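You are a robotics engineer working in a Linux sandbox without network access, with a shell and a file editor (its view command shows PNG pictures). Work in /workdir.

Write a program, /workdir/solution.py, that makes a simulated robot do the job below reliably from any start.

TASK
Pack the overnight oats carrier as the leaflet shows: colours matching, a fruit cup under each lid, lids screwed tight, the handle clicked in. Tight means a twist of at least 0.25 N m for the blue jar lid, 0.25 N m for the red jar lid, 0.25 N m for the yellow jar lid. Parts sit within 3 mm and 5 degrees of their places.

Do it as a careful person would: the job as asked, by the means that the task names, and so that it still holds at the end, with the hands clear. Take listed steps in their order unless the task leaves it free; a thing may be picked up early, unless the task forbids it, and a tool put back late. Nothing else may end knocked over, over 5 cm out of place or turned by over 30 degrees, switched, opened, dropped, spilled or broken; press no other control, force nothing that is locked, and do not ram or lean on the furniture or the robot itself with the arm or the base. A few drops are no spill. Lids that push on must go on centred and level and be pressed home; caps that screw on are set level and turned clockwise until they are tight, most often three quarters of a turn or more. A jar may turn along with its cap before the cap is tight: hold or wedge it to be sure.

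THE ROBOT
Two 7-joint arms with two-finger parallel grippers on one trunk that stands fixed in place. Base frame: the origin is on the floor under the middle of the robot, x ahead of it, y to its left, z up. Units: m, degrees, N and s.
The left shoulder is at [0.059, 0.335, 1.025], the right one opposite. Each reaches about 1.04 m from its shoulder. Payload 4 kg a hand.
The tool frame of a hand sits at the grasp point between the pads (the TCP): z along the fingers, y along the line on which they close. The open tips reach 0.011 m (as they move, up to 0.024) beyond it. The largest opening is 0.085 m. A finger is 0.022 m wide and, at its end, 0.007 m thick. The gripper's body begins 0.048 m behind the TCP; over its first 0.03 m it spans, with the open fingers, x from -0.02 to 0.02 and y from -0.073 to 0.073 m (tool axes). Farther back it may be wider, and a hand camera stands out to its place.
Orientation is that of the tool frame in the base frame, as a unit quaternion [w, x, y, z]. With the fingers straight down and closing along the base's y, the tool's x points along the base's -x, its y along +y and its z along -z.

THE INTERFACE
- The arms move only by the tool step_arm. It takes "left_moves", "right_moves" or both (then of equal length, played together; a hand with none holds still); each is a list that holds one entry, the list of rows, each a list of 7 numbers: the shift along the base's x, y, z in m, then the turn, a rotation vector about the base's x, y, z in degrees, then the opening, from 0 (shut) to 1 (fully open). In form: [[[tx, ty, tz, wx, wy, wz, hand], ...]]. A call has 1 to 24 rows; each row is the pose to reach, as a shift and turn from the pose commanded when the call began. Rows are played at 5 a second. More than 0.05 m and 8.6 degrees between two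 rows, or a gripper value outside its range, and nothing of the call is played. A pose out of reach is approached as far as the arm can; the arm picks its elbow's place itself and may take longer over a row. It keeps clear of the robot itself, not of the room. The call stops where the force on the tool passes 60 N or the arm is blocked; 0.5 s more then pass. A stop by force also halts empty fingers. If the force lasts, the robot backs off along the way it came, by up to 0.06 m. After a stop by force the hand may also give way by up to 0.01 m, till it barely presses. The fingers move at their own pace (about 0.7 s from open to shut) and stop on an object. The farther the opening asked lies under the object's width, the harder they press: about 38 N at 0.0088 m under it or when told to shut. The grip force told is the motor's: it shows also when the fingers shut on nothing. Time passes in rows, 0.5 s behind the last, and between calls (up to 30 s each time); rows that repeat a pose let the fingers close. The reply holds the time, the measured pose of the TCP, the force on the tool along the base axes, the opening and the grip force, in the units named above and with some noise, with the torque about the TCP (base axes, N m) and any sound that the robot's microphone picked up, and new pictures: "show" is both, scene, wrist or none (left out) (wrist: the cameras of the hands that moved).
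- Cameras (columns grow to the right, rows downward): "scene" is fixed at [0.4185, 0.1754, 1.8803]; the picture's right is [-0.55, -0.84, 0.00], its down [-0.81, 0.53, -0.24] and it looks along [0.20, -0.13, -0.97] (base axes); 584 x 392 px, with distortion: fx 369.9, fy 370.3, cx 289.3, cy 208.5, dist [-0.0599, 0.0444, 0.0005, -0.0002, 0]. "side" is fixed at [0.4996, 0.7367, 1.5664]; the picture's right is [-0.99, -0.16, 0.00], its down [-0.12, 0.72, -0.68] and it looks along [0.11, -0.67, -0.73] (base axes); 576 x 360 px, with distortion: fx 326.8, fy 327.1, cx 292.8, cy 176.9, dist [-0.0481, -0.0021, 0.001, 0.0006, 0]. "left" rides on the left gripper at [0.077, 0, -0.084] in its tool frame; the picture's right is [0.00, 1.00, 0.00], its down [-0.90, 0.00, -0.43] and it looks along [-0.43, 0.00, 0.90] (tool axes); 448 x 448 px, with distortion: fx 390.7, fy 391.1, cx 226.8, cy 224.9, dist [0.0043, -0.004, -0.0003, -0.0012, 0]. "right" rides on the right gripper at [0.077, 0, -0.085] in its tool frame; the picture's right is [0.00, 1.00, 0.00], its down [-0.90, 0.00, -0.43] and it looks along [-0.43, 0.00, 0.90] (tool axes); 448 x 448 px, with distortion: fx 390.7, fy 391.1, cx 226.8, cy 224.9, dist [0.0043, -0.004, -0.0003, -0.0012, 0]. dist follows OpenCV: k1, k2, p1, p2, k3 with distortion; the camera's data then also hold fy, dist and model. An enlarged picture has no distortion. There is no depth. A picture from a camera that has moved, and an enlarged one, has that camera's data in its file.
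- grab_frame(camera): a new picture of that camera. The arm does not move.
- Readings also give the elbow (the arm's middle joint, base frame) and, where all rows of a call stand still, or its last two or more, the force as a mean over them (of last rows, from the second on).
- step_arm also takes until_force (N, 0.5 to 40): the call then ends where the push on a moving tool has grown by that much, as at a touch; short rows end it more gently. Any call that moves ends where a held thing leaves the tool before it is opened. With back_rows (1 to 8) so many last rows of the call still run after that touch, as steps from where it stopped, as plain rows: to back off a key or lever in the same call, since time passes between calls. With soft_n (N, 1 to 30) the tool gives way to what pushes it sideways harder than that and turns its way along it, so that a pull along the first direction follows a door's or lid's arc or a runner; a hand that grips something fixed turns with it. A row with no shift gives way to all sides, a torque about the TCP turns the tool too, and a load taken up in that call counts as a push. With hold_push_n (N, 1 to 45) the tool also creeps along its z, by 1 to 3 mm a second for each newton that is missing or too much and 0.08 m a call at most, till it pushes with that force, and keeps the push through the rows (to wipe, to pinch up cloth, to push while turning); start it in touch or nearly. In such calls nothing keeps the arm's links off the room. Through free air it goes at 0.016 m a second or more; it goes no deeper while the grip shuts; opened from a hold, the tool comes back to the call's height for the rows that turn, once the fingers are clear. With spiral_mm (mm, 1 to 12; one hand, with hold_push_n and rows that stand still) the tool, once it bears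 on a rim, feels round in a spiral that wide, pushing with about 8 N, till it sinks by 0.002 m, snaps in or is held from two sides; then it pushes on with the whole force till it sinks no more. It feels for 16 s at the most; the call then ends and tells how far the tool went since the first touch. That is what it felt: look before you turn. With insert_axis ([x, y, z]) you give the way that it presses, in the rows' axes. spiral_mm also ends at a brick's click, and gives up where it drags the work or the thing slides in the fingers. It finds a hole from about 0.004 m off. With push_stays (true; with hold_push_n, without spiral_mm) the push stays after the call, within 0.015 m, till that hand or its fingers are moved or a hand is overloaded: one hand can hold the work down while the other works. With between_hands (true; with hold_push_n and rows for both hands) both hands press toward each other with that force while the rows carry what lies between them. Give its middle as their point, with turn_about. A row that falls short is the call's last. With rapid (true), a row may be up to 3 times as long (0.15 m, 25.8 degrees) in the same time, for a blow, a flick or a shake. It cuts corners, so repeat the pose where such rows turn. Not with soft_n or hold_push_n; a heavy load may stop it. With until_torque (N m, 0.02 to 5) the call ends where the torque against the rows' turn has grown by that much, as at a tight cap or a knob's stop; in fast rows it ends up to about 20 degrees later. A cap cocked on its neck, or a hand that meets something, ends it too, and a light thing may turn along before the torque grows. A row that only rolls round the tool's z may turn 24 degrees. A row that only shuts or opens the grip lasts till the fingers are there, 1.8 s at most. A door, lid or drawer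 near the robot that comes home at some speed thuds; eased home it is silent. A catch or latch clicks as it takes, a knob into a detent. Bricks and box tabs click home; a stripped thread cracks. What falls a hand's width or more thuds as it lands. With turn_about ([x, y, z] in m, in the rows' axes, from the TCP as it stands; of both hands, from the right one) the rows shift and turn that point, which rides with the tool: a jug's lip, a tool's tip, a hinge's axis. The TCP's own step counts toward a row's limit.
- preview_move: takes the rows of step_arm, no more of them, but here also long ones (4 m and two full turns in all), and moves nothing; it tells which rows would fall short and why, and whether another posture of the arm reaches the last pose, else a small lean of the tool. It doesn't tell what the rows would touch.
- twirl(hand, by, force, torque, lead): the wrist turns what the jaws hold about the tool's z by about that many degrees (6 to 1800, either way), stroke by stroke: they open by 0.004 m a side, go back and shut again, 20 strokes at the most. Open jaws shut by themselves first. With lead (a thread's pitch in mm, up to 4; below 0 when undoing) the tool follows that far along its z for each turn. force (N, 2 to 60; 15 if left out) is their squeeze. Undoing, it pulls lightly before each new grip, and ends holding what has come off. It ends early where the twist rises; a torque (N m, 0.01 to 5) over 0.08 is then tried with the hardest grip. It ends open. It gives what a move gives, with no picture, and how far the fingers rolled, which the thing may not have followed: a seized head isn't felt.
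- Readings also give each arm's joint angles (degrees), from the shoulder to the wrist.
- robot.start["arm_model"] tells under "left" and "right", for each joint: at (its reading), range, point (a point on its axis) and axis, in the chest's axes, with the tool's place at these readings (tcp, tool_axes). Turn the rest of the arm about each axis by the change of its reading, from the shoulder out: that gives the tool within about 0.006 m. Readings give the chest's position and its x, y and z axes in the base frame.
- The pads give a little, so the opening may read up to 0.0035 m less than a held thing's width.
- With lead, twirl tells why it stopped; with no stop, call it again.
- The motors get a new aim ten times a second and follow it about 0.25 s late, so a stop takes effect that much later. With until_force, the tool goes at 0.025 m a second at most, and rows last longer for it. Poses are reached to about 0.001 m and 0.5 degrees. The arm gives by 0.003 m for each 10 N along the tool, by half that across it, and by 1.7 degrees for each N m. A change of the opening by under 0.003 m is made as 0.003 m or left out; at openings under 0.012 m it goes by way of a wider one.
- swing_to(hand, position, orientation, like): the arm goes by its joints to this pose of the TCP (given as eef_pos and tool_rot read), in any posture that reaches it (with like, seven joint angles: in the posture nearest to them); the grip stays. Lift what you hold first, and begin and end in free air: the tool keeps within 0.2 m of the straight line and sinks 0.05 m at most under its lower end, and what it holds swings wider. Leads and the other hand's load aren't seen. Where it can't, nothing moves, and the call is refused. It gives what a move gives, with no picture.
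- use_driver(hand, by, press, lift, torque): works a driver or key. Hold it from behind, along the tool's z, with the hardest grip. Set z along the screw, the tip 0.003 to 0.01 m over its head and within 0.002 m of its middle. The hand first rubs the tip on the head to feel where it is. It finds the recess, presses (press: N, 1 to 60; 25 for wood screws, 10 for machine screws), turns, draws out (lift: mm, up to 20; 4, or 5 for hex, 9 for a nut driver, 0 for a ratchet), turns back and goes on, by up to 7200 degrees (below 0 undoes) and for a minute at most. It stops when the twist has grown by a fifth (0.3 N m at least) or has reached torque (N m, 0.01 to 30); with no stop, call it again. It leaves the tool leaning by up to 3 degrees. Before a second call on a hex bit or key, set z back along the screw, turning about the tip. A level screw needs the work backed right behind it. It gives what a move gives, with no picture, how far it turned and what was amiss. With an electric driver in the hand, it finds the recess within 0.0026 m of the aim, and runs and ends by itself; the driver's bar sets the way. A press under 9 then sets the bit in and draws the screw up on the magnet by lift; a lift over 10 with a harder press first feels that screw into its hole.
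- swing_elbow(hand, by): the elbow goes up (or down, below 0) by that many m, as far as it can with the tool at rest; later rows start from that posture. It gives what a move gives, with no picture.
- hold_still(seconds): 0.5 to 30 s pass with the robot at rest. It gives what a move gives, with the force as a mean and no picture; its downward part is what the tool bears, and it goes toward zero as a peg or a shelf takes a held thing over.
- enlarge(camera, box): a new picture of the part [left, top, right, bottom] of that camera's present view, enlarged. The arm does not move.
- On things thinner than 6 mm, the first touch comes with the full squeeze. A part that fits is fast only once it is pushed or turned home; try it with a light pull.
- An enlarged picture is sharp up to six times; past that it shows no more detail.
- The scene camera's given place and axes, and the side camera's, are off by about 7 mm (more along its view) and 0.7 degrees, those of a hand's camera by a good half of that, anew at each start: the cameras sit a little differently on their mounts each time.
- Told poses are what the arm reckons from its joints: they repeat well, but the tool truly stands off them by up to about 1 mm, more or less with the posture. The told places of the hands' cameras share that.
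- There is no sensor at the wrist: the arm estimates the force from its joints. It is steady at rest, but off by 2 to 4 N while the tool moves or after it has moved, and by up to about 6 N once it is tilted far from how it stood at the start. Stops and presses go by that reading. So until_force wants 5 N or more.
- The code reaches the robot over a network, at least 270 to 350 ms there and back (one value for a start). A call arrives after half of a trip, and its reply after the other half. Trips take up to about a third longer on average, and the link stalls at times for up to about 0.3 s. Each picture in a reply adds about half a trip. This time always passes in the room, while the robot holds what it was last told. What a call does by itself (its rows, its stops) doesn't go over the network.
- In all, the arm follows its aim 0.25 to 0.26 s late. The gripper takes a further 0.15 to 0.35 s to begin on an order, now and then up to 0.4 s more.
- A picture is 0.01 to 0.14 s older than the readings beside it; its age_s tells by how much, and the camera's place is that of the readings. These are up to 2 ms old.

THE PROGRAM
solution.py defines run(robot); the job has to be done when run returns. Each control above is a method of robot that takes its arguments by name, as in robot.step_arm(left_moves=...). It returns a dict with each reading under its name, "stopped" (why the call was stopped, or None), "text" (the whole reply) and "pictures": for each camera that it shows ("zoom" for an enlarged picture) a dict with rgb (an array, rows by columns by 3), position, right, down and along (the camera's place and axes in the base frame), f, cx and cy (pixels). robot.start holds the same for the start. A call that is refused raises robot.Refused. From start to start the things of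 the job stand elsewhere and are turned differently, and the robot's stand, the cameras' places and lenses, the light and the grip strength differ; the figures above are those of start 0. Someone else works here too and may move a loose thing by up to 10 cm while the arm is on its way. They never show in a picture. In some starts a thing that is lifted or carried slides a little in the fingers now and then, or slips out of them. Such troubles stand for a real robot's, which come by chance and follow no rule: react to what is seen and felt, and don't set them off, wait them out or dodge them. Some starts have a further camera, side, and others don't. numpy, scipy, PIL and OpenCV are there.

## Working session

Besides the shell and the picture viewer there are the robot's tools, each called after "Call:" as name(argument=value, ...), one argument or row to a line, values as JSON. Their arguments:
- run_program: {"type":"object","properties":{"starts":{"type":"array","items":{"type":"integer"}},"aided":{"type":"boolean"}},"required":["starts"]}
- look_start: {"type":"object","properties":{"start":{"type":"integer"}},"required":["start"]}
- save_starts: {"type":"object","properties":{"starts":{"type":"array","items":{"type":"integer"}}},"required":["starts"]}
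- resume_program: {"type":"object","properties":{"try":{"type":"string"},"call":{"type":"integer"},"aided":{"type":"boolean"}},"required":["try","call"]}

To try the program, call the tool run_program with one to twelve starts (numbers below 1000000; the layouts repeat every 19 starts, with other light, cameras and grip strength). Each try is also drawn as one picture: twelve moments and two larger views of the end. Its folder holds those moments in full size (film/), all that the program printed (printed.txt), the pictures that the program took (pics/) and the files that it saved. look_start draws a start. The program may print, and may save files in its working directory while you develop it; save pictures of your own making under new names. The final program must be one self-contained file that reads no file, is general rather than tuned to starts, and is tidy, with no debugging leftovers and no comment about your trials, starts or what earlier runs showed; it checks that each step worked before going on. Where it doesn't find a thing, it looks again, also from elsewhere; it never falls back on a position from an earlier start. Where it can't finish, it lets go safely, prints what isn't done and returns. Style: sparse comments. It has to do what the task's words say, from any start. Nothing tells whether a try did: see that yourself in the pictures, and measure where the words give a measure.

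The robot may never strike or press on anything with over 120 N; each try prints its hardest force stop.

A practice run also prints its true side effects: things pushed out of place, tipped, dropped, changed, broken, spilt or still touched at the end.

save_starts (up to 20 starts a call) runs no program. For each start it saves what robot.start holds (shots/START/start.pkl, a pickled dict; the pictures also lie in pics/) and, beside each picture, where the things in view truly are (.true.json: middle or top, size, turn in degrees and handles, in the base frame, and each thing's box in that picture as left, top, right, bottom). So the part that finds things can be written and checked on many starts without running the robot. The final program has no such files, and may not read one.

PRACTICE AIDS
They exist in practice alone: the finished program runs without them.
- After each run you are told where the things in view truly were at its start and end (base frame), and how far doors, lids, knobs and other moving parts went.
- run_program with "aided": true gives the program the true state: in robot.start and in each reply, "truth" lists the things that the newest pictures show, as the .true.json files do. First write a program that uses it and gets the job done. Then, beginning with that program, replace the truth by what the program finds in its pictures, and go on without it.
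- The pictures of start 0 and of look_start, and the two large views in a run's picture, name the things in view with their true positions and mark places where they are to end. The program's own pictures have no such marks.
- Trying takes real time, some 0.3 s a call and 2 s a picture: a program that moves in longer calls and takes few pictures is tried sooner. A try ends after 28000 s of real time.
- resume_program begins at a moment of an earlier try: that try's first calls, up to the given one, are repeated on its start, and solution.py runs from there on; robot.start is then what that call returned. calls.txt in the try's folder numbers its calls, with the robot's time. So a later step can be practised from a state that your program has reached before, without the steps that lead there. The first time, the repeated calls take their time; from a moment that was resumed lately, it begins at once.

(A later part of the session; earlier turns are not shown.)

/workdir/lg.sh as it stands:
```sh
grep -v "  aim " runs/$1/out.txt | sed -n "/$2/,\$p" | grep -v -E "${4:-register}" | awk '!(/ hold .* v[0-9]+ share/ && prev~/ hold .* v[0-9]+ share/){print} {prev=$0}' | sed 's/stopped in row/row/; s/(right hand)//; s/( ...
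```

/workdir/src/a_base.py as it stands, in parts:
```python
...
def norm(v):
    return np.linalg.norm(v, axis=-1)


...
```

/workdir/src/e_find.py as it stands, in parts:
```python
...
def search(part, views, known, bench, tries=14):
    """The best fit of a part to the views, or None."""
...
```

View /workdir/v/a.png

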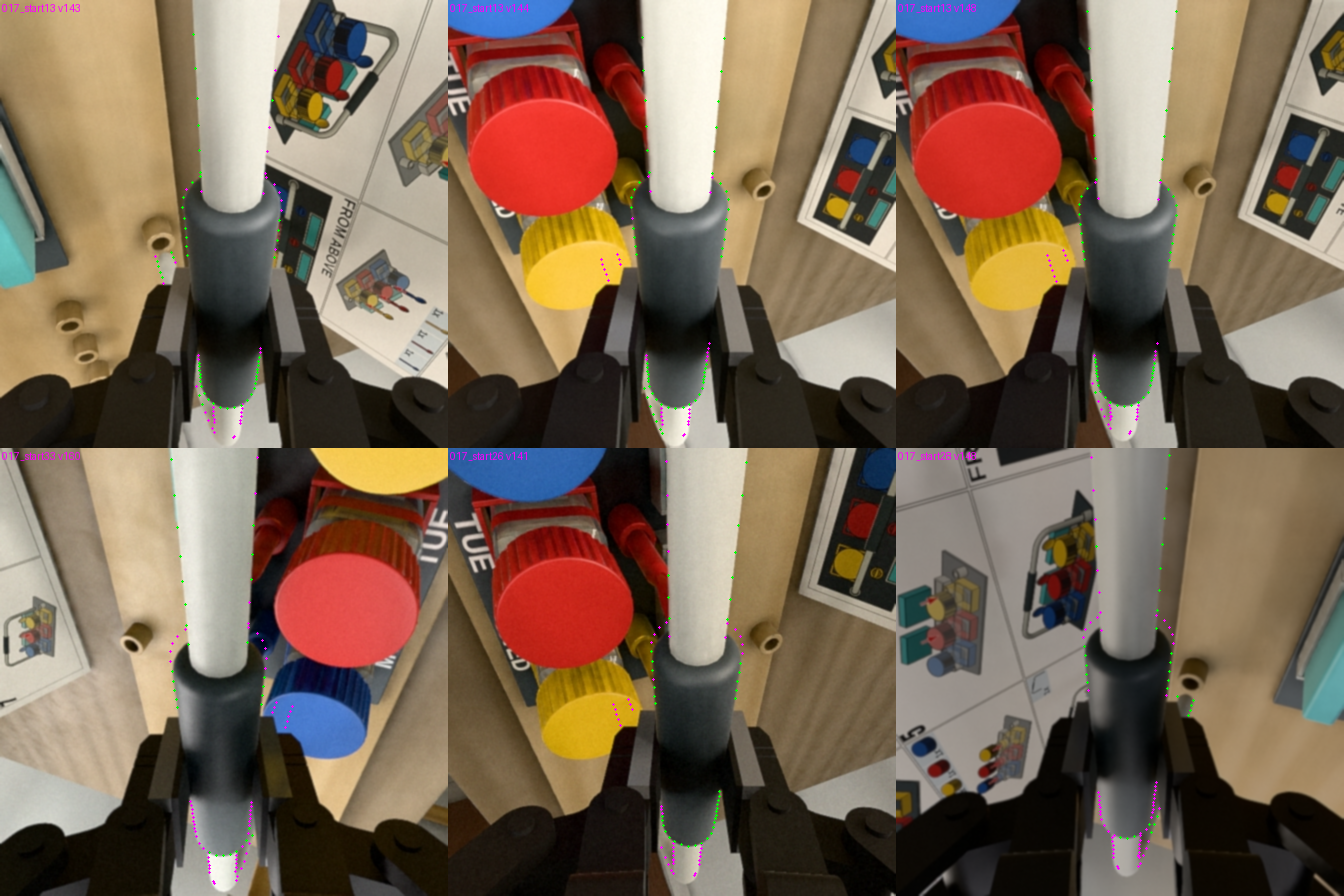

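```bash
cd /workdir && grep -H mount runs/017*/out.txt | cut -c6-150; python3 - <<'EOF'
import re,glob,numpy as np
np.set_printoptions(suppress=True,precision=1,linewidth=200)
for f in sorted(glob.glob('runs/017*/out.txt')):
    E={}
    for l in open(f):
        m=re.search(r'\] (\w+) (.*?) v\d+ share ([\d.]+).* err \[(.*?)\]',l)
        if m and m.group(1) in('pick','track','hold') and float(m.group(3))>.55: E.setdefault(m.group(1),[]).append(np.array(m.group(4).split(),float))
    print(f[5:17],*[(k,np.median(v,0),np.percentile(np.linalg.norm(np.array(v)[:,:2],axis=1),90).round(1)) for k,v in sorted(E.items())])
EOF
echo == 3; ./lg.sh 017_start3 "SNAP pack blue spoon" 45 "register|inspect|SNAP|seated"; echo == 6; ./lg.sh 017_start6 "SNAP pack blue spoon" 24 "register|inspect|SNAP|seated"
```

```text
017_start0/out.txt:[12 33s 41] mount left [-0.02  2.85 -9.25] [-0.07  0.54 -0.03] [661.8  -49.73 753.98]
017_start0/out.txt:[33 72s 93] mount right [ 4.8  -2.54 -0.97] [-0.37 -0.03  0.23] [660.36 -49.57 754.23]
017_start0/out.txt:[258 636s 1544]     step_arm left {'hold_push_n': 8, 'until_torque': 0.65} F [-1.5 -0.6  1.4] T [0.06 0.08 0.24] gap 55.9 stop
017_start0/out.txt:[306 773s 2016]     step_arm right {'hold_push_n': 8, 'until_torque': 0.65} F [ 0.3 -0.3  0.5] T [0.05 0.08 0.03] gap 56.4 sto
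017_start0/out.txt:[354 906s 2481]     step_arm right {'hold_push_n': 8, 'until_torque': 0.65} F [0.1 0.2 1.1] T [0.07 0.01 0.  ] gap 55.9 stoppe
017_start13/out.txt:[12 32s 42] mount left [-1.28  2.03  9.99] [ 0.2  0.1 -0.4] [661.09  50.44 753.68]
017_start13/out.txt:[33 70s 88] mount right [-2.22 -1.96  6.03] [-0.43 -0.   -0.12] [661.95  50.56 754.22]
017_start13/out.txt:[195 458s 1108]     step_arm left {'hold_push_n': 8, 'until_torque': 0.65} F [1.3 0.1 1.9] T [0.02 0.15 0.2 ] gap 56.0 stoppe
017_start13/out.txt:[243 588s 1561]     step_arm right {'hold_push_n': 8, 'until_torque': 0.65} F [-1.7 -1.   0.6] T [ 0.11 -0.41 -0.06] gap 56.3
017_start13/out.txt:[288 702s 2024]     step_arm right {'hold_push_n': 8, 'until_torque': 0.65} F [-0.7 -1.6  0.5] T [ 0.45 -0.23  0.18] gap 56.3
017_start23/out.txt:[12 28s 38] mount left [1.67 2.06 1.  ] [ 0.13 -0.31 -0.48] [662.04  50.28 754.05]
017_start23/out.txt:[33 66s 90] mount right [2.98 2.02 3.15] [-0.09  0.03 -0.07] [660.67  50.18 753.58]
017_start23/out.txt:[242 570s 1356]     step_arm left {'hold_push_n': 8, 'until_torque': 0.65} F [ 0.1  0.9 -0.5] T [-0.13  0.13 -0.04] gap 56.3 
017_start23/out.txt:[290 699s 1814]     step_arm right {'hold_push_n': 8, 'until_torque': 0.65} F [-1.  -0.6  0.6] T [ 0.12 -0.22 -0.12] gap 56.0
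017_start23/out.txt:[339 835s 2291]     step_arm right {'hold_push_n': 8, 'until_torque': 0.65} F [-0.9 -0.3  0.2] T [ 0.16 -0.12 -0.02] gap 56.8
017_start26/out.txt:[24 52s 66] mount left [-4.64  2.94  2.69] [ 0.23 -0.26 -0.12] [660.85  99.68 754.48]
017_start26/out.txt:[45 90s 126] mount right [ 3.01  0.25 -2.39] [ 0.01 -0.38 -0.05] [661.11 100.99 754.24]
017_start26/out.txt:[227 540s 1309]     step_arm left {'hold_push_n': 8, 'until_torque': 0.65} F [ 1.1  1.3 -2.1] T [0.07 0.28 0.12] gap 56.9 sto
017_start26/out.txt:[271 664s 1675]     step_arm left {'hold_push_n': 8, 'until_torque': 0.65} F [ 0.4 -0.4 -1.1] T [0.15 0.14 0.13] gap 56.5 sto
017_start26/out.txt:[316 792s 2149]     step_arm right {'hold_push_n': 8, 'until_torque': 0.65} F [-0.5 -0.1  0.9] T [ 0.04 -0.11  0.25] gap 56.9
017_start28/out.txt:[12 32s 43] mount left [ 0.88 -0.59  7.52] [0.   0.08 0.01] [661.89 -50.01 754.46]
017_start28/out.txt:[33 69s 96] mount right [-1.25  4.71  0.76] [-0.24 -0.1  -0.02] [663.25 -49.77 754.28]
017_start28/out.txt:[264 650s 1500]     step_arm left {'hold_push_n': 8, 'until_torque': 0.65} F [0.9 0.8 0. ] T [-0.22  0.03 -0.08] gap 57.0 sto
017_start28/out.txt:[312 781s 1957]     step_arm right {'hold_push_n': 8, 'until_torque': 0.65} F [-1.6  0.   0.5] T [-0.08 -0.22 -0.02] gap 57.0
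017_start28/out.txt:[358 902s 2409]     step_arm right {'hold_push_n': 8, 'until_torque': 0.65} F [-0.5 -0.4  1.8] T [ 0.06 -0.09  0.13] gap 56.3
017_start29/out.txt:[12 37s 48] mount left [-3.79  0.77  0.77] [-0.29 -0.   -0.38] [661.28 100.11 754.18]
017_start29/out.txt:[33 73s 100] mount right [-1.88  0.48 -4.1 ] [0.1  0.04 0.22] [661.42 101.22 754.39]
017_start29/out.txt:[244 620s 1407]     step_arm left {'hold_push_n': 8, 'until_torque': 0.65} F [-0.4  0.3  0.5] T [-0.05  0.05  0.14] gap 56.4 
017_start29/out.txt:[288 746s 1781]     step_arm left {'hold_push_n': 8, 'until_torque': 0.65} F [ 1.1 -1.2 -1.3] T [0.05 0.35 0.12] gap 56.8 sto
017_start29/out.txt:[342 906s 2304]     step_arm right {'hold_push_n': 8, 'until_torque': 0.65} F [0.6 0.6 1.3] T [-0.19 -0.03  0.01] gap 56.4 st
017_start3/out.txt:[18 45s 61] mount left [ 0.54 -1.75 -3.16] [0.18 0.57 0.22] [661.04  99.66 753.78]
017_start3/out.txt:[39 78s 101] mount right [-2.29  0.65 -6.3 ] [ 0.2  -0.19 -0.12] [661.5  100.78 753.85]
017_start3/out.txt:[201 487s 1204]     step_arm left {'hold_push_n': 8, 'until_torque': 0.65} F [ 0.5 -0.2  1.2] T [0.   0.09 0.27] gap 56.0 stop
017_start3/out.txt:[245 608s 1552]     step_arm left {'hold_push_n': 8, 'until_torque': 0.65} F [1.3 0.7 1.5] T [-0.08  0.15  0.18] gap 57.0 stop
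017_start3/out.txt:[290 735s 2032]     step_arm right {'hold_push_n': 8, 'until_torque': 0.65} F [-0.7  0.9  0.2] T [-0.13  0.02 -0.02] gap 57.0 
017_start33/out.txt:[14 33s 39] mount left [ 2.34 -2.47 -1.67] [ 0.04 -0.02 -0.05] [662.15 -50.43 754.44]
017_start33/out.txt:[35 69s 91] mount right [0.68 1.31 6.85] [0.14 0.63 0.45] [661.29 -49.03 754.4 ]
017_start33/out.txt:[263 661s 1552]     step_arm left {'hold_push_n': 8, 'until_torque': 0.65} F [-1.5 -0.5 -2.2] T [-0.05  0.06  0.1 ] gap 56.4 
017_start33/out.txt:[313 798s 2025]     step_arm right {'hold_push_n': 8, 'until_torque': 0.65} F [-0.2 -1.   1.5] T [0.17 0.2  0.34] gap 56.4 st
017_start33/out.txt:[360 924s 2482]     step_arm right {'hold_push_n': 8, 'until_torque': 0.65} F [ 0.6 -0.4  0.7] T [0.2  0.28 0.2 ] gap 56.8 st
017_start35/out.txt:[12 30s 41] mount left [ 2.43  1.05 -2.65] [ 0.    0.33 -0.22] [661.18  51.26 754.3 ]
017_start35/out.txt:[33 70s 93] mount right [-2.01 -2.41 -1.13] [-0.09 -0.09  0.03] [660.65  48.28 753.26]
017_start35/out.txt:[201 474s 1173]     step_arm left {'hold_push_n': 8, 'until_torque': 0.65} F [ 0.8 -1.   1.7] T [-0.01  0.19 -0.01] gap 56.3 
017_start35/out.txt:[251 608s 1647]     step_arm right {'hold_push_n': 8, 'until_torque': 0.65} F [-0.8 -0.3 -1.1] T [ 0.25 -0.06  0.13] gap 57.0
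017_start35/out.txt:[302 745s 2136]     step_arm right {'hold_push_n': 8, 'until_torque': 0.65} F [ 1.6 -0.5  0.3] T [0.2  0.06 0.13] gap 57.0 st
017_start6/out.txt:[12 33s 41] mount left [-2.58 -1.96 -5.69] [ 0.11 -0.4   0.61] [661.31   0.18 754.38]
017_start6/out.txt:[33 71s 91] mount right [ 1.54  1.09 -1.82] [ 0.19  0.23 -0.35] [662.1    0.03 754.14]
017_start6/out.txt:[197 496s 1190]     step_arm left {'hold_push_n': 8, 'until_torque': 0.65} F [ 1.6 -1.7  1.4] T [0.23 0.43 0.23] gap 56.4 stop
017_start6/out.txt:[245 631s 1682]     step_arm right {'hold_push_n': 8, 'until_torque': 0.65} F [-0.5 -2.5  0.8] T [ 0.28 -0.23 -0.1 ] gap 56.0 
017_start6/out.txt:[291 761s 2201]     step_arm right {'hold_push_n': 8, 'until_torque': 0.65} F [-1.4 -1.8  1.1] T [ 0.31 -0.35 -0.05] gap 56.0 
017_start0/o ('hold', array([-0.5,  0.6,  0.1]), np.float64(1.8)) ('pick', array([-0.6,  0.6,  0.2]), np.float64(1.6)) ('track', array([-0.3, -0.1,  0. ]), np.float64(1.5))
017_start13/ ('hold', array([ 0.3,  0.1, -0.7]), np.float64(1.6)) ('pick', array([ 0.3,  0.4, -0.1]), np.float64(1.2)) ('track', array([0.5, 0.8, 0.1]), np.float64(1.4))
017_start23/ ('hold', array([-0.2,  0.6,  0.1]), np.float64(1.4)) ('pick', array([0.3, 0.3, 0.4]), np.float64(1.0)) ('track', array([ 0.2, -0.1, -0.4]), np.float64(1.0))
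017_start26/ ('hold', array([ 0. , -0.1,  0.8]), np.float64(1.1)) ('pick', array([ 0.1, -0.3,  0.6]), np.float64(1.2)) ('track', array([-0.2, -0.4,  0.2]), np.float64(1.2))
017_start28/ ('hold', array([ 1.2, -0.2,  0. ]), np.float64(1.9)) ('pick', array([ 1.4, -0.1,  0.5]), np.float64(2.3)) ('track', array([ 1.8, -0.1,  0.1]), np.float64(2.3))
017_start29/ ('hold', array([0.3, 0.6, 0.3]), np.float64(1.6)) ('pick', array([0.5, 0.6, 0.6]), np.float64(1.3)) ('track', array([0.4, 0.3, 0.3]), np.float64(1.2))
017_start3/o ('hold', array([ 0.3,  0.1, -0.1]), np.float64(1.3)) ('pick', array([0.1, 0.1, 0.2]), np.float64(1.4)) ('track', array([ 0. , -0.1, -0.2]), np.float64(1.0))
017_start33/ ('hold', array([0.2, 0.6, 0.7]), np.float64(2.0)) ('pick', array([0.6, 0.8, 0.5]), np.float64(1.5)) ('track', array([0.2, 1. , 0.3]), np.float64(1.4))
017_start35/ ('hold', array([-0.6, -0.5, -0.3]), np.float64(2.2)) ('pick', array([-0.6, -0.5,  0.7]), np.float64(1.9)) ('track', array([ 0.1, -0.5, -0.6]), np.float64(1.6))
017_start6/o ('hold', array([0.6, 0. , 0. ]), np.float64(1.7)) ('pick', array([0.6, 0.2, 0.2]), np.float64(1.4)) ('track', array([ 0.3, -0.1,  0.1]), np.float64(1.0))
== 3
382 plan blue spoon left target 0 of 1 cost 2.79 pick 1.21 g 0.08 [ 0. 9. 103.72] 40.0
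385 pick blue spoon v120 share 0.72 n 26 w 1 [ 715.2 -150.1 804.9] tilt 0.3 yaw 2.5 err [ 0.2 -0.1 -1.1] 0
386 left {'until_force': 9} F [1.7 0.2 1.9] T [ 0.21 0.24 -0.24] gap 13.1 
387 gripped 6.1 30.9 [1.8 0.2 2. ]
389 hold blue spoon v121 share 0.77 n 34 w 1 [ 714.3 -150.1 843.8] tilt 0.1 yaw 2.6 err [-0.7 -0.1 -1.2] 0
389 hold change [ 0.02 -0.01 -0. 0. -0.14 0.04] 6.1
389 align 328.62 4.63
392 track carrier v122 share 0.52 n 90 w 0 [664.9 99.7 770.7] tilt 0.0 yaw -2.0 err [-0.1 -0.3 -0.3] 0
392 track carrier v122 share 0.52 n 92 w 0 [664.9 99.7 770.7] tilt 0.0 yaw -2.0 err [-0.1 -0.3 -0.3] 0
392 track carrier v122 share 0.53 n 94 w 0 [664.9 99.7 770.7] tilt 0.0 yaw -2.0 err [-0.1 -0.3 -0.3] 0
397 track carrier v124 share 0.82 n 418 w 2 [665.5 100.4 770.7] tilt 0.0 yaw -1.9 err [ 0.5 0.4 -0.3] 0
397 TROUBLE blue spoon the carrier had moved
398 hold blue spoon v125 share 0.80 n 43 w 1 [ 416.6 450.5 1010.3] tilt 40.1 yaw -90.0 err [ 1.6 -0.5 -0.7] 40
398 hold change [-0.01 0.25 -0.01 0.2 0. 0.09] 6.1
398 align 422.3 95.11
401 track carrier v126 share 0.49 n 86 w 0 [664.7 99.8 770.8] tilt 0.0 yaw -2.0 err [-0.3 -0.2 -0.2] 0
401 track carrier v126 share 0.49 n 88 w 0 [664.7 99.7 770.7] tilt 0.0 yaw -2.0 err [-0.3 -0.3 -0.3] 0
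401 track carrier v126 share 0.50 n 89 w 0 [664.7 99.7 770.7] tilt 0.0 yaw -2.0 err [-0.3 -0.3 -0.3] 0
406 track carrier v128 share 0.82 n 419 w 2 [665.4 100.5 770.6] tilt 0.0 yaw -1.9 err [ 0.4 0.5 -0.4] 0
406 TROUBLE blue spoon the carrier had moved
407 hold blue spoon v129 share 0.80 n 43 w 1 [ 415.9 450.2 1009.9] tilt 39.8 yaw -90.0 err [ 0.9 0.2 -1.1] 40
407 hold change [-0.01 -0.05 -0.01 -0.01 0. 0.02] 6.1
407 align 692.73 179.79
407 TROUBLE blue spoon there is no free way
408 hold blue spoon v130 share 0.80 n 43 w 1 [ 415.9 450.2 1010. ] tilt 39.8 yaw -90.0 err [ 0.9 0.2 -1. ] 40
408 hold change [-0.01 0.03 -0.01 0.01 0. 0.03] 6.1
408 align 692.76 179.77
408 TROUBLE blue spoon there is no free way
409 hold blue spoon v131 share 0.80 n 43 w 1 [ 415.9 450.2 1010. ] tilt 39.8 yaw -90.0 err [ 0.9 0.2 -1. ] 40
409 hold change [-0.01 0.01 -0.01 -0.01 0. 0.03] 6.1
409 align 692.76 179.74
409 TROUBLE blue spoon there is no free way
410 hold blue spoon v132 share 0.80 n 43 w 1 [ 415.9 450.2 1010. ] tilt 39.8 yaw -90.0 err [ 0.9 0.2 -1. ] 40
410 hold change [-0.01 0.01 -0.01 -0.02 0. 0.03] 6.1
410 align 692.75 179.71
410 TROUBLE blue spoon there is no free way
411 hold blue spoon v133 share 0.81 n 43 w 1 [ 415.9 450.1 1009.9] tilt 39.8 yaw -89.9 err [ 0.9 0.1 -1.1] 40
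411 hold change [-0.01 -0.02 -0.01 -0.02 0. 0.02] 6.1
411 align 692.64 179.68
411 TROUBLE blue spoon there is no free way
412 hold blue spoon v134 share 0.80 n 43 w 1 [ 415.8 450.2 1009.8] tilt 39.8 yaw -89.9 err [ 0.8 0.2 -1.2] 40
412 hold change [-0.01 0.02 -0.01 -0.01 0. 0.03] 6.1
412 align 692.72 179.65
412 TROUBLE blue spoon there is no free way
413 hold blue spoon v135 share 0.80 n 43 w 1 [ 415.8 450.1 1009.9] tilt 39.8 yaw -89.9 err [ 0.8 0.1 -1.1] 40
== 6
387 plan blue spoon right target 0 of 1 cost 2.1 pick 0.47 g 0.08 [ 0. -4.79 106.16] 20.0
389 pick blue spoon v120 share 0.66 n 35 w 1 [ 715.7 -249.5 805.7] tilt 0.2 yaw 1.3 err [ 0.7 0.5 -0.3] 0
390 right {'until_force': 9} F [-1.1 -1.2 3.1] T [-0.05 -0.25 0.04] gap 12.8 
391 gripped 6.0 34.5 [-1.1 -1.2 3.1]
393 hold blue spoon v121 share 0.73 n 37 w 1 [ 715.4 -249. 844.1] tilt 0.3 yaw 1.1 err [ 0.4 1. -0.9] 0
393 hold change [ 0.57 0.02 -0. 0.01 -0.5 -0.09] 6.0
393 align 328.34 1.68
393 TROUBLE blue spoon there is no free way
394 hold blue spoon v122 share 0.66 n 33 w 1 [ 715.3 -249. 844. ] tilt 0.5 yaw 1.1 err [1.3 1. 0. ] 0
394 hold change [ 0.15 0.01 0. 0.01 -0.22 0.01] 6.0
394 align 328.32 1.74
394 TROUBLE blue spoon there is no free way
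395 hold blue spoon v123 share 0.68 n 34 w 1 [ 715.2 -249. 844. ] tilt 0.5 yaw 1.2 err [1.2 1. 0. ] 0
395 hold change [-0.04 0.01 0. 0. -0.05 0.05] 6.0
395 align 21.15 136.63
399 hold blue spoon v124 share 0.82 n 42 w 1 [ 717.3 -249.5 864.1] tilt 0.6 yaw -135.4 err [ 1.3 -0.5 -0.9] 1
399 hold change [ 0.61 0.58 0. 0.42 -0.43 0.1 ] 6.0
399 align 0.56 0.64
400 right {'until_force': 7} F [-0.8 0.1 1.8] T [ 0.06 -0.15 0.14] gap 6.0 
401 right {'until_force': 7} F [-0.8 -1.9 3.2] T [ 0.26 -0.19 -0.09] gap 6.0 
401 descent blue spoon left -0.48 xy [ 0.68 -0.67]
408 plan blue spoon right target 0 of 1 cost 2.24 pick 0.3 g 0.08 [ 0. -7. 105.12] 30.0
411 pick blue spoon v127 share 0.72 n 41 w 1 [ 716.6 -249.7 804.8] tilt 0.3 yaw -136.9 err [ 0.6 -0.7 -1.2] 0
412 right {'until_force': 9} F [-1.3 -2.2 0.8] T [ 0.22 -0.21 0.21] gap 12.8 
```

```bash
cd /workdir && ctx(){ grep -v "  aim " runs/$1/out.txt | grep -B$3 -A$4 -m1 "TROUBLE $2" | sed 's/stopped in row/row/; s/(right hand)//; s/(left hand)//; s/^\[\([0-9]*\) [0-9]*s [0-9]*\] */\1 /; s/  */ /g; s/step_arm //' | cut -c1-150; echo; }; ctx 017_start33 "red jar" 5 12; ctx 017_start0 "yellow cup" 6 4; ctx 017_start0 "blue lid" 34 12; ctx 017_start29 "yellow lid" 4 16; ctx 017_start13 "yellow spoon" 10 4
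```

```text
95 align 309.34 179.88
99 track carrier v37 share 0.52 n 73 w 0 [661.9 -50.1 771.6] tilt 0.0 yaw -0.1 err [ 0.9 -0.1 0.6] 0
99 track carrier v37 share 0.52 n 72 w 0 [661.9 -49.9 771.6] tilt 0.0 yaw -0.2 err [0.9 0.1 0.6] 0
99 track carrier v37 share 0.53 n 74 w 0 [661.9 -49.9 771.6] tilt 0.0 yaw -0.2 err [0.9 0.1 0.6] 0
104 track carrier v39 share 0.88 n 700 w 2 [661.2 -49.1 771.6] tilt 0.0 yaw -0.0 err [0.2 0.9 0.6] 0
104 TROUBLE red jar the carrier had moved
105 hold red jar v40 share 0.92 n 74 w 1 [ 395.4 450.4 1030.8] tilt 44.2 yaw -179.6 err [1.4 0.4 0.8] 44
105 hold change [-0.13 0.04 0.19 0.04 0.38 0.01] 50.7
105 align 583.53 97.79
108 track carrier v41 share 0.55 n 76 w 0 [661.6 -49.9 771.7] tilt 0.0 yaw -0.2 err [0.6 0.1 0.7] 0
108 track carrier v41 share 0.55 n 76 w 0 [661.7 -49.9 771.7] tilt 0.0 yaw -0.2 err [0.7 0.1 0.7] 0
108 track carrier v41 share 0.55 n 76 w 0 [661.7 -49.9 771.7] tilt 0.0 yaw -0.2 err [0.7 0.1 0.7] 0
115 track carrier v43 share 0.90 n 710 w 2 [661.1 -49.1 771.3] tilt 0.0 yaw 0.0 err [0.1 0.9 0.3] 0
115 TROUBLE red jar the carrier had moved
116 hold red jar v44 share 0.92 n 74 w 1 [ 394.9 450.1 1030.9] tilt 44.2 yaw 179.9 err [0.9 0.1 0.9] 44
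116 hold change [-0.03 -0.01 0.04 0.01 0.11 -0.02] 50.7
116 align 736.29 179.93
120 hold red jar v45 share 0.95 n 77 w 1 [ 539.9 -229. 784.9] tilt 0.4 yaw -0.1 err [-0.1 0. 0.9] 0

165 seated 444.1 -61.85 0.0
165 plan yellow cup left target 0 of 1 cost 0.74 pick 0.12 g 0.02 [-6.31 0. 38.31] 15.0
168 pick yellow cup v58 share 0.73 n 83 w 1 [710.3 310.7 767.2] tilt 0.0 yaw -47.0 err [0.3 0.7 0.2] 0
169 left {'until_force': 9} F [0.5 1.1 0.1] T [-0.19 0.27 0.24] gap 52.1 
170 gripped 44.3 17.0 [0.6 1.1 0.3]
171 left {} F [-3.2 0.1 -2.1] T [-0.01 -0.44 0.03] gap 40.8 row 4 : the held thing left the tool
171 TROUBLE yellow cup it could not be lifted
173 locate yellow cup NOT FOUND
179 locate yellow cup share 0.73 n 244 w 3 [709.4 310.2 766.6] tilt 0.0 yaw -33.0 err [ 0.4 0.2 -0.4] 0
179 SNAP pack yellow cup
184 inspect yellow cup v63 share 0.71 n 156 w 2 [708.9 310.7 767. ] tilt 0.0 yaw -40.2 err [-0.1 0.7 -0. ] 0

207 right {'until_force': 9} F [ 1.8 -0.9 1.1] T [-0.01 0.25 0.11] gap 64.0 
208 gripped 56.4 29.9 [ 1.5 -1.2 1.2]
210 hold blue lid v71 share 0.91 n 58 w 1 [ 762.8 -477.4 807.1] tilt 0.5 yaw 36.0 err [-1.2 -0.4 0.1] 0
210 hold change [ 0.08 0.16 0.35 0.11 0.23 -0. ] 56.4
210 align 523.61 54.1
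213 track carrier v72 share 0.64 n 81 w 1 [660.7 -50. 771. ] tilt 0.0 yaw 0.0 err [-0.3 -0. -0. ] 0
213 base blue jar v72 share 0.93 n 58 w 1 [636.8 27.7 794.9] tilt 0.0 yaw 0.3 err [-0.2 -0.3 -0.1] 0
213 hold blue lid v72 share 0.66 n 40 w 1 [637.3 29.4 868.5] tilt 0.6 yaw 89.9 err [-0.7 0.4 0.5] 1
213 hold change [-0.04 0.36 -0.3 0.5 0.09 0.01] 56.4
213 align 1.65 0.65
214 right {'until_force': 7} F [0.7 0.1 1.3] T [-0.04 0.1 0.04] gap 56.4 row 17 : touch
214 descent blue lid left 14.43 xy [0.68 0.23]
217 hold blue lid v73 share 0.66 n 40 w 1 [636.5 27.8 874.5] tilt 0.1 yaw 89.9 err [-0.5 0.8 0.5] 0
217 hold change [-0. 0.12 -0.06 0.17 -0.01 -0.01] 56.4
217 align 6.02 0.18
219 track carrier v74 share 0.66 n 94 w 1 [660.5 -49.7 771. ] tilt 0.0 yaw -0.0 err [-0.5 0.3 -0. ] 0
219 base blue jar v74 share 0.92 n 57 w 1 [636.7 28. 795. ] tilt 0.0 yaw 0.3 err [-0.3 0. -0. ] 0
219 hold blue lid v74 share 0.66 n 40 w 1 [637.5 27.7 867.9] tilt 0.1 yaw 89.9 err [-0.5 0.7 0.9] 0
219 hold change [-0.01 0.03 0. -0.03 0.02 -0. ] 56.4
219 align 1.08 0.1
220 right {'until_force': 7} F [1.4 0. 1.6] T [-0.02 0.36 0.21] gap 56.4 row 17 : touch
220 descent blue lid left 14.22 xy [ 0.65 -0.08]
222 right {'until_force': 7} F [ 0.3 -0.5 1.7] T [-0.12 0.22 0.06] gap 56.4 row 8 : touch
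222 descent blue lid left 14.32 xy [-0.27 0.42]
224 right {'until_force': 7} F [1.3 0.8 1. ] T [-0.29 0.29 0.01] gap 56.4 row 9 : touch
224 descent blue lid left 14.42 xy [-0.04 0.02]
226 right {'until_force': 7} F [ 0.4 -0.7 1.3] T [-0.03 0.28 0.04] gap 56.4 row 8 : touch
226 descent blue lid left 14.22 xy [ 0.15 -0.19]
228 right {'until_force': 7} F [ 0.7 -0.2 2. ] T [-0.08 0.12 0.01] gap 56.4 row 9 : touch
228 descent blue lid left 14.62 xy [-0.45 0.14]
230 right {'until_force': 7} F [ 2.3 -0.2 1.3] T [-0.09 0.44 0.08] gap 56.4 row 8 : touch
230 descent blue lid left 14.32 xy [0.72 0.02]
232 right {'until_force': 7} F [1. 0.5 1.6] T [0.05 0.25 0.1 ] gap 56.4 row 11 : touch
232 descent blue lid left 13.92 xy [-0.52 0.22]
234 TROUBLE blue lid it does not go in
235 hold blue lid v75 share 0.67 n 42 w 1 [636.4 24. 874.2] tilt 0.3 yaw 90.0 err [-0.6 1. 0.2] 0
235 hold change [ 0.02 0.04 0.04 0.09 -0.03 -0.02] 56.4
235 align 7.03 0.33
237 track carrier v76 share 0.67 n 90 w 1 [660.3 -50.1 770.9] tilt 0.0 yaw -0.1 err [-0.7 -0.1 -0.1] 0
237 base blue jar v76 share 0.93 n 58 w 1 [636.7 27.2 794.9] tilt 0.1 yaw 0.1 err [-0.3 0.2 -0.1] 0
237 hold blue lid v76 share 0.64 n 40 w 1 [636.6 28.2 868.8] tilt 0.2 yaw 90.0 err [-0.4 0.2 -0.2] 0
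237 hold change [-0.01 0.02 -0.02 0.04 0.04 -0. ] 56.4
237 align 1.09 0.2
238 right {'until_force': 7} F [0.9 0.3 2.1] T [-0.04 0.12 0.13] gap 56.4 row 21 : touch
238 descent blue lid left 4.73 xy [-0.34 0.13]
241 track carrier v77 share 0.75 n 122 w 1 [660.7 -50.5 771.1] tilt 0.0 yaw -0.2 err [-0.3 -0.5 0.1] 0
241 verify blue lid v77 share 0.95 n 80 w 1 [637.2 27.2 834.7] tilt 0.2 yaw 90.3 err [-0.8 0.2 -0.3] 0

297 SNAP pack yellow lid
302 inspect yellow lid v94 share 0.81 n 130 w 2 [ 772.7 -148.3 769.3] tilt 0.0 yaw 45.0 err [0.7 0.7 1.3] 0
302 seated 216.89 -61.43 0.0
302 plan yellow lid left target 0 of 41 cost inf pick inf g 1.5 [-7.85 0. 7.15] 135.0
302 TROUBLE yellow lid no grasp reaches it
302 SNAP pack yellow lid
306 inspect yellow lid v96 share 0.83 n 132 w 2 [ 772.6 -148.1 769.1] tilt 0.0 yaw 45.2 err [0.6 0.9 1.1] 0
306 seated 216.61 -61.63 0.0
306 plan yellow lid left target 0 of 41 cost inf pick inf g 1.5 [-7.85 0. 7.15] 135.0
306 TROUBLE yellow lid no grasp reaches it
306 SNAP pack yellow lid
310 inspect yellow lid v98 share 0.85 n 135 w 2 [ 772.7 -148.3 769.2] tilt 0.0 yaw 40.5 err [0.7 0.7 1.2] 0
310 seated 216.81 -61.52 0.0
310 plan yellow lid right target 0 of 1 cost 1.74 pick 1.1 g 0.07 [-2.87 0. 29.72] 15.0
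313 pick yellow lid v99 share 0.70 n 52 w 1 [ 772.8 -148.2 769. ] tilt 0.5 yaw -4.5 err [0.8 0.8 1. ] 0
314 right {'until_force': 9} F [-0.1 -1.7 0.8] T [0.15 0.03 0.33] gap 64.3 
315 gripped 56.8 33.8 [ 0.3 -1.6 3.2]
317 hold yellow lid v100 share 0.78 n 32 w 1 [ 772.8 -147.9 806.6] tilt 0.7 yaw -4.7 err [0.8 1.1 0.6] 0
317 hold change [-0.38 0.15 -0.75 0.41 1.07 -0.01] 56.8
317 align 221.12 94.05
321 track carrier v101 share 0.81 n 156 w 1 [664. 99.8 771.4] tilt 0.0 yaw -0.7 err [1. 0.8 0.4] 0

404 right {'until_force': 7} F [-1.4 -1. 0.9] T [ 0.26 -0.37 -0.06] gap 6.1 row 7 : touch
404 descent yellow spoon left 24.72 xy [-0.65 -0.14]
406 right {'until_force': 7} F [-0.9 -0.9 1.1] T [ 0.15 -0.3 0.01] gap 6.1 
406 descent yellow spoon left -2.08 xy [ 0.18 -0.14]
409 track carrier v124 share 0.77 n 210 w 1 [662.6 50.8 771.3] tilt 0.0 yaw -0.4 err [0.6 0.8 0.3] 0
409 verify yellow spoon v124 share 0.34 n 15 w 0 [685.7 -30.7 808.7] tilt 0.4 yaw -0.9 err [ 0.7 -2.7 -3.3] 0
415 track carrier v126 share 0.76 n 278 w 2 [662.8 50.8 771.2] tilt 0.0 yaw -0.4 err [0.8 0.8 0.2] 0
415 verify yellow spoon v126 share 0.24 n 20 w 0 [685. -30.9 809.6] tilt 0.4 yaw -1.1 err [ 0. -2.9 -2.4] 0
421 track carrier v128 share 0.73 n 301 w 2 [662.9 51. 771.3] tilt 0.0 yaw -0.4 err [0.9 1. 0.3] 0
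421 verify yellow spoon v128 share 0.23 n 19 w 0 [685.1 -30.9 808.6] tilt 0.7 yaw -1.5 err [ 0.1 -2.9 -3.4] 0
421 TROUBLE yellow spoon it is not seen in its seat
421 SNAP pack yellow spoon
427 inspect yellow spoon v130 share 0.80 n 59 w 2 [685.5 -26.9 811.9] tilt 0.0 yaw 179.9 err [ 0.5 1.1 -0.1] 0
427 seated 0.37 -0.34 179.66
427 plan yellow spoon left target 6 of 45 cost 7.05 pick 1.43 g 0.08 [ 0. -9. 103.72] 40.0
```

```bash
cd /workdir && python3 - <<'EOF'
import re,glob,numpy as np,collections
np.set_printoptions(suppress=True,precision=2,linewidth=200)
S=collections.defaultdict(list); T=[]; V=collections.defaultdict(list); XY=collections.defaultdict(list)
for f in sorted(glob.glob('runs/017*/out.txt')):
    prev=''
    for l in open(f):
        if '  aim ' in l: continue
        m=re.search(r'descent \w* ?(?:ice )?(\w+) left ([-\d.]+) xy \[(.*)\]',l)
        if m: S[m.group(1)].append(round(float(m.group(2)),1)); XY['left' if 'arm left' in prev else 'right'].append(np.array(m.group(3).split(),float))
        m=re.search(r'track carrier v\d+ share ([\d.]+) n (\d+)',l)
        if m: T.append((float(m.group(1)),int(m.group(2))))
        m=re.search(r'\] (verify|pick|hold|over|base|inspect) .*?(\w+) v\d+ share ([\d.]+)',l)
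        if m: V[m.group(1),m.group(2)].append(float(m.group(3)))
        prev=l
for k,v in S.items(): print(k,np.sort(v))
T=np.array(T); print(len(T),np.sort(T[:,0])[:40], np.sort(T[:,1])[:20])
for k,v in sorted(V.items()): print(k,len(v),np.sort(v)[:7],np.median(v))
for k,v in XY.items(): print(k,np.mean(v,0),np.std(v,0))
EOF
grep -h "ROLL.*True" runs/017*/out.txt | awk '{print $6}' | sort -n | tr '\n' ' '
```

```text
jar [-0.1 -0.1  0.2  0.3  0.3  0.3  0.3  0.3  0.4  0.4  0.4  0.5  0.5  0.5  0.5  0.6  0.6  0.6  0.6  0.6  0.6  0.7  0.7  0.7  0.7  0.8  0.8  0.8  0.9  1.   1.   1.1  1.2  1.2  1.2  1.2  2.4]
cup [-0.6 -0.3 -0.3 -0.3 -0.2 -0.2 -0.1 -0.1 -0.1 -0.   0.1  0.1  0.1  0.1  0.1  0.2  0.2  0.2  0.3  0.3  0.3  0.3  0.4  0.4  0.5  0.6  0.8  0.8  1.   2.4]
lid [ 4.4  4.5  4.5  4.5  4.6  4.6  4.6  4.7  4.7  4.7  4.7  4.8  4.8  4.8  4.9  4.9  4.9  5.   5.   5.   5.1  5.1  5.2  5.2  5.2  5.2  5.5  5.6  5.8  6.  13.9 14.2 14.2 14.3 14.3 14.4 14.4 14.6]
pack [-1.1 -0.7 -0.6 -0.6 -0.5 -0.5 -0.4 -0.4 -0.2 -0.2 -0.2 -0.2 -0.2 -0.1 -0.1 -0.  -0.   0.1  0.1  0.2  0.2  0.2  0.3  0.4  3.1]
spoon [-2.1 -1.7 -1.4 -1.4 -1.4 -1.4 -1.3 -1.2 -1.2 -1.1 -1.  -0.8 -0.8 -0.7 -0.7 -0.7 -0.6 -0.6 -0.6 -0.5 -0.5 -0.5 -0.5 -0.5 -0.3 -0.2 -0.2 -0.1  0.3  3.  24.  24.6 24.7 26.7]
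e [ 0.8  1.1  1.2  1.3  1.4  1.4  1.9  2.  20.5 20.5 20.5 20.6 20.7 20.7 20.8 21.7 21.9 22.  22.1 22.1 22.2 22.3 22.4 22.5 22.7 22.8 22.8]
468 [0.49 0.49 0.5  0.52 0.52 0.52 0.52 0.53 0.53 0.55 0.55 0.55 0.55 0.57 0.57 0.58 0.58 0.59 0.59 0.59 0.6  0.6  0.61 0.61 0.61 0.61 0.62 0.62 0.62 0.63 0.63 0.64 0.64 0.64 0.64 0.64 0.64 0.65 0.65
 0.65] [32. 46. 49. 54. 56. 56. 58. 58. 60. 60. 60. 61. 62. 62. 64. 64. 66. 67. 68. 70.]
('base', 'jar') 71 [0.   0.66 0.67 0.67 0.67 0.68 0.69] 0.89
('hold', 'cup') 64 [0.35 0.54 0.67 0.68 0.68 0.69 0.69] 0.8
('hold', 'handle') 37 [0.21 0.22 0.22 0.22 0.22 0.22 0.22] 0.49
('hold', 'jar') 84 [0.25 0.26 0.26 0.27 0.37 0.47 0.58] 0.91
('hold', 'lid') 72 [0.5  0.58 0.59 0.62 0.62 0.62 0.62] 0.7
('hold', 'pack') 52 [0.31 0.33 0.46 0.57 0.71 0.76 0.77] 0.89
('hold', 'spoon') 76 [0.52 0.57 0.59 0.6  0.64 0.66 0.66] 0.77
('inspect', 'cup') 33 [0.68 0.7  0.71 0.71 0.71 0.72 0.72] 0.76
('inspect', 'handle') 9 [0.62 0.68 0.69 0.71 0.72 0.73 0.75] 0.72
('inspect', 'jar') 37 [0.78 0.79 0.8  0.82 0.82 0.84 0.86] 0.9
('inspect', 'lid') 32 [0.81 0.83 0.85 0.85 0.87 0.87 0.9 ] 0.95
('inspect', 'pack') 26 [0.81 0.86 0.87 0.88 0.88 0.9  0.91] 0.96
('inspect', 'spoon') 32 [0.77 0.8  0.81 0.81 0.81 0.82 0.82] 0.86
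('over', 'handle') 22 [0.59 0.59 0.59 0.59 0.6  0.6  0.6 ] 0.62
('over', 'lid') 30 [0.56 0.61 0.62 0.65 0.65 0.68 0.68] 0.79
('pick', 'cup') 34 [0.57 0.65 0.68 0.71 0.71 0.73 0.75] 0.85
('pick', 'handle') 9 [0.64 0.64 0.67 0.67 0.69 0.71 0.75] 0.69
('pick', 'jar') 39 [0.   0.73 0.75 0.78 0.8  0.82 0.82] 0.89
('pick', 'lid') 30 [0.7  0.74 0.74 0.76 0.82 0.83 0.85] 0.945
('pick', 'pack') 26 [0.43 0.59 0.67 0.67 0.76 0.82 0.87] 0.95
('pick', 'spoon') 32 [0.46 0.57 0.57 0.59 0.6  0.6  0.62] 0.6799999999999999
('verify', 'cup') 30 [0.74 0.79 0.79 0.81 0.81 0.82 0.83] 0.85
('verify', 'handle') 28 [0.49 0.49 0.5  0.51 0.52 0.52 0.52] 0.535
('verify', 'jar') 30 [0.74 0.81 0.83 0.84 0.85 0.86 0.87] 0.895
('verify', 'lid') 60 [0.68 0.78 0.78 0.78 0.79 0.79 0.79] 0.87
('verify', 'pack') 20 [0.67 0.74 0.83 0.84 0.88 0.9  0.9 ] 0.92
('verify', 'spoon') 35 [0.23 0.24 0.34 0.37 0.43 0.44 0.45] 0.52
left [ 0.24 -0.13] [0.34 0.38]
right [0.13 0.13] [0.33 0.36]
547.9 549.8 549.8 550.1 550.1 550.2 550.3 550.5 550.6 550.7 551.3 551.3 551.3 551.4 551.5 551.6 551.6 551.6 551.6 551.7 551.9 552.0 552.1 552.2 552.2 552.3 552.4 553.8 555.1 555.5 
```

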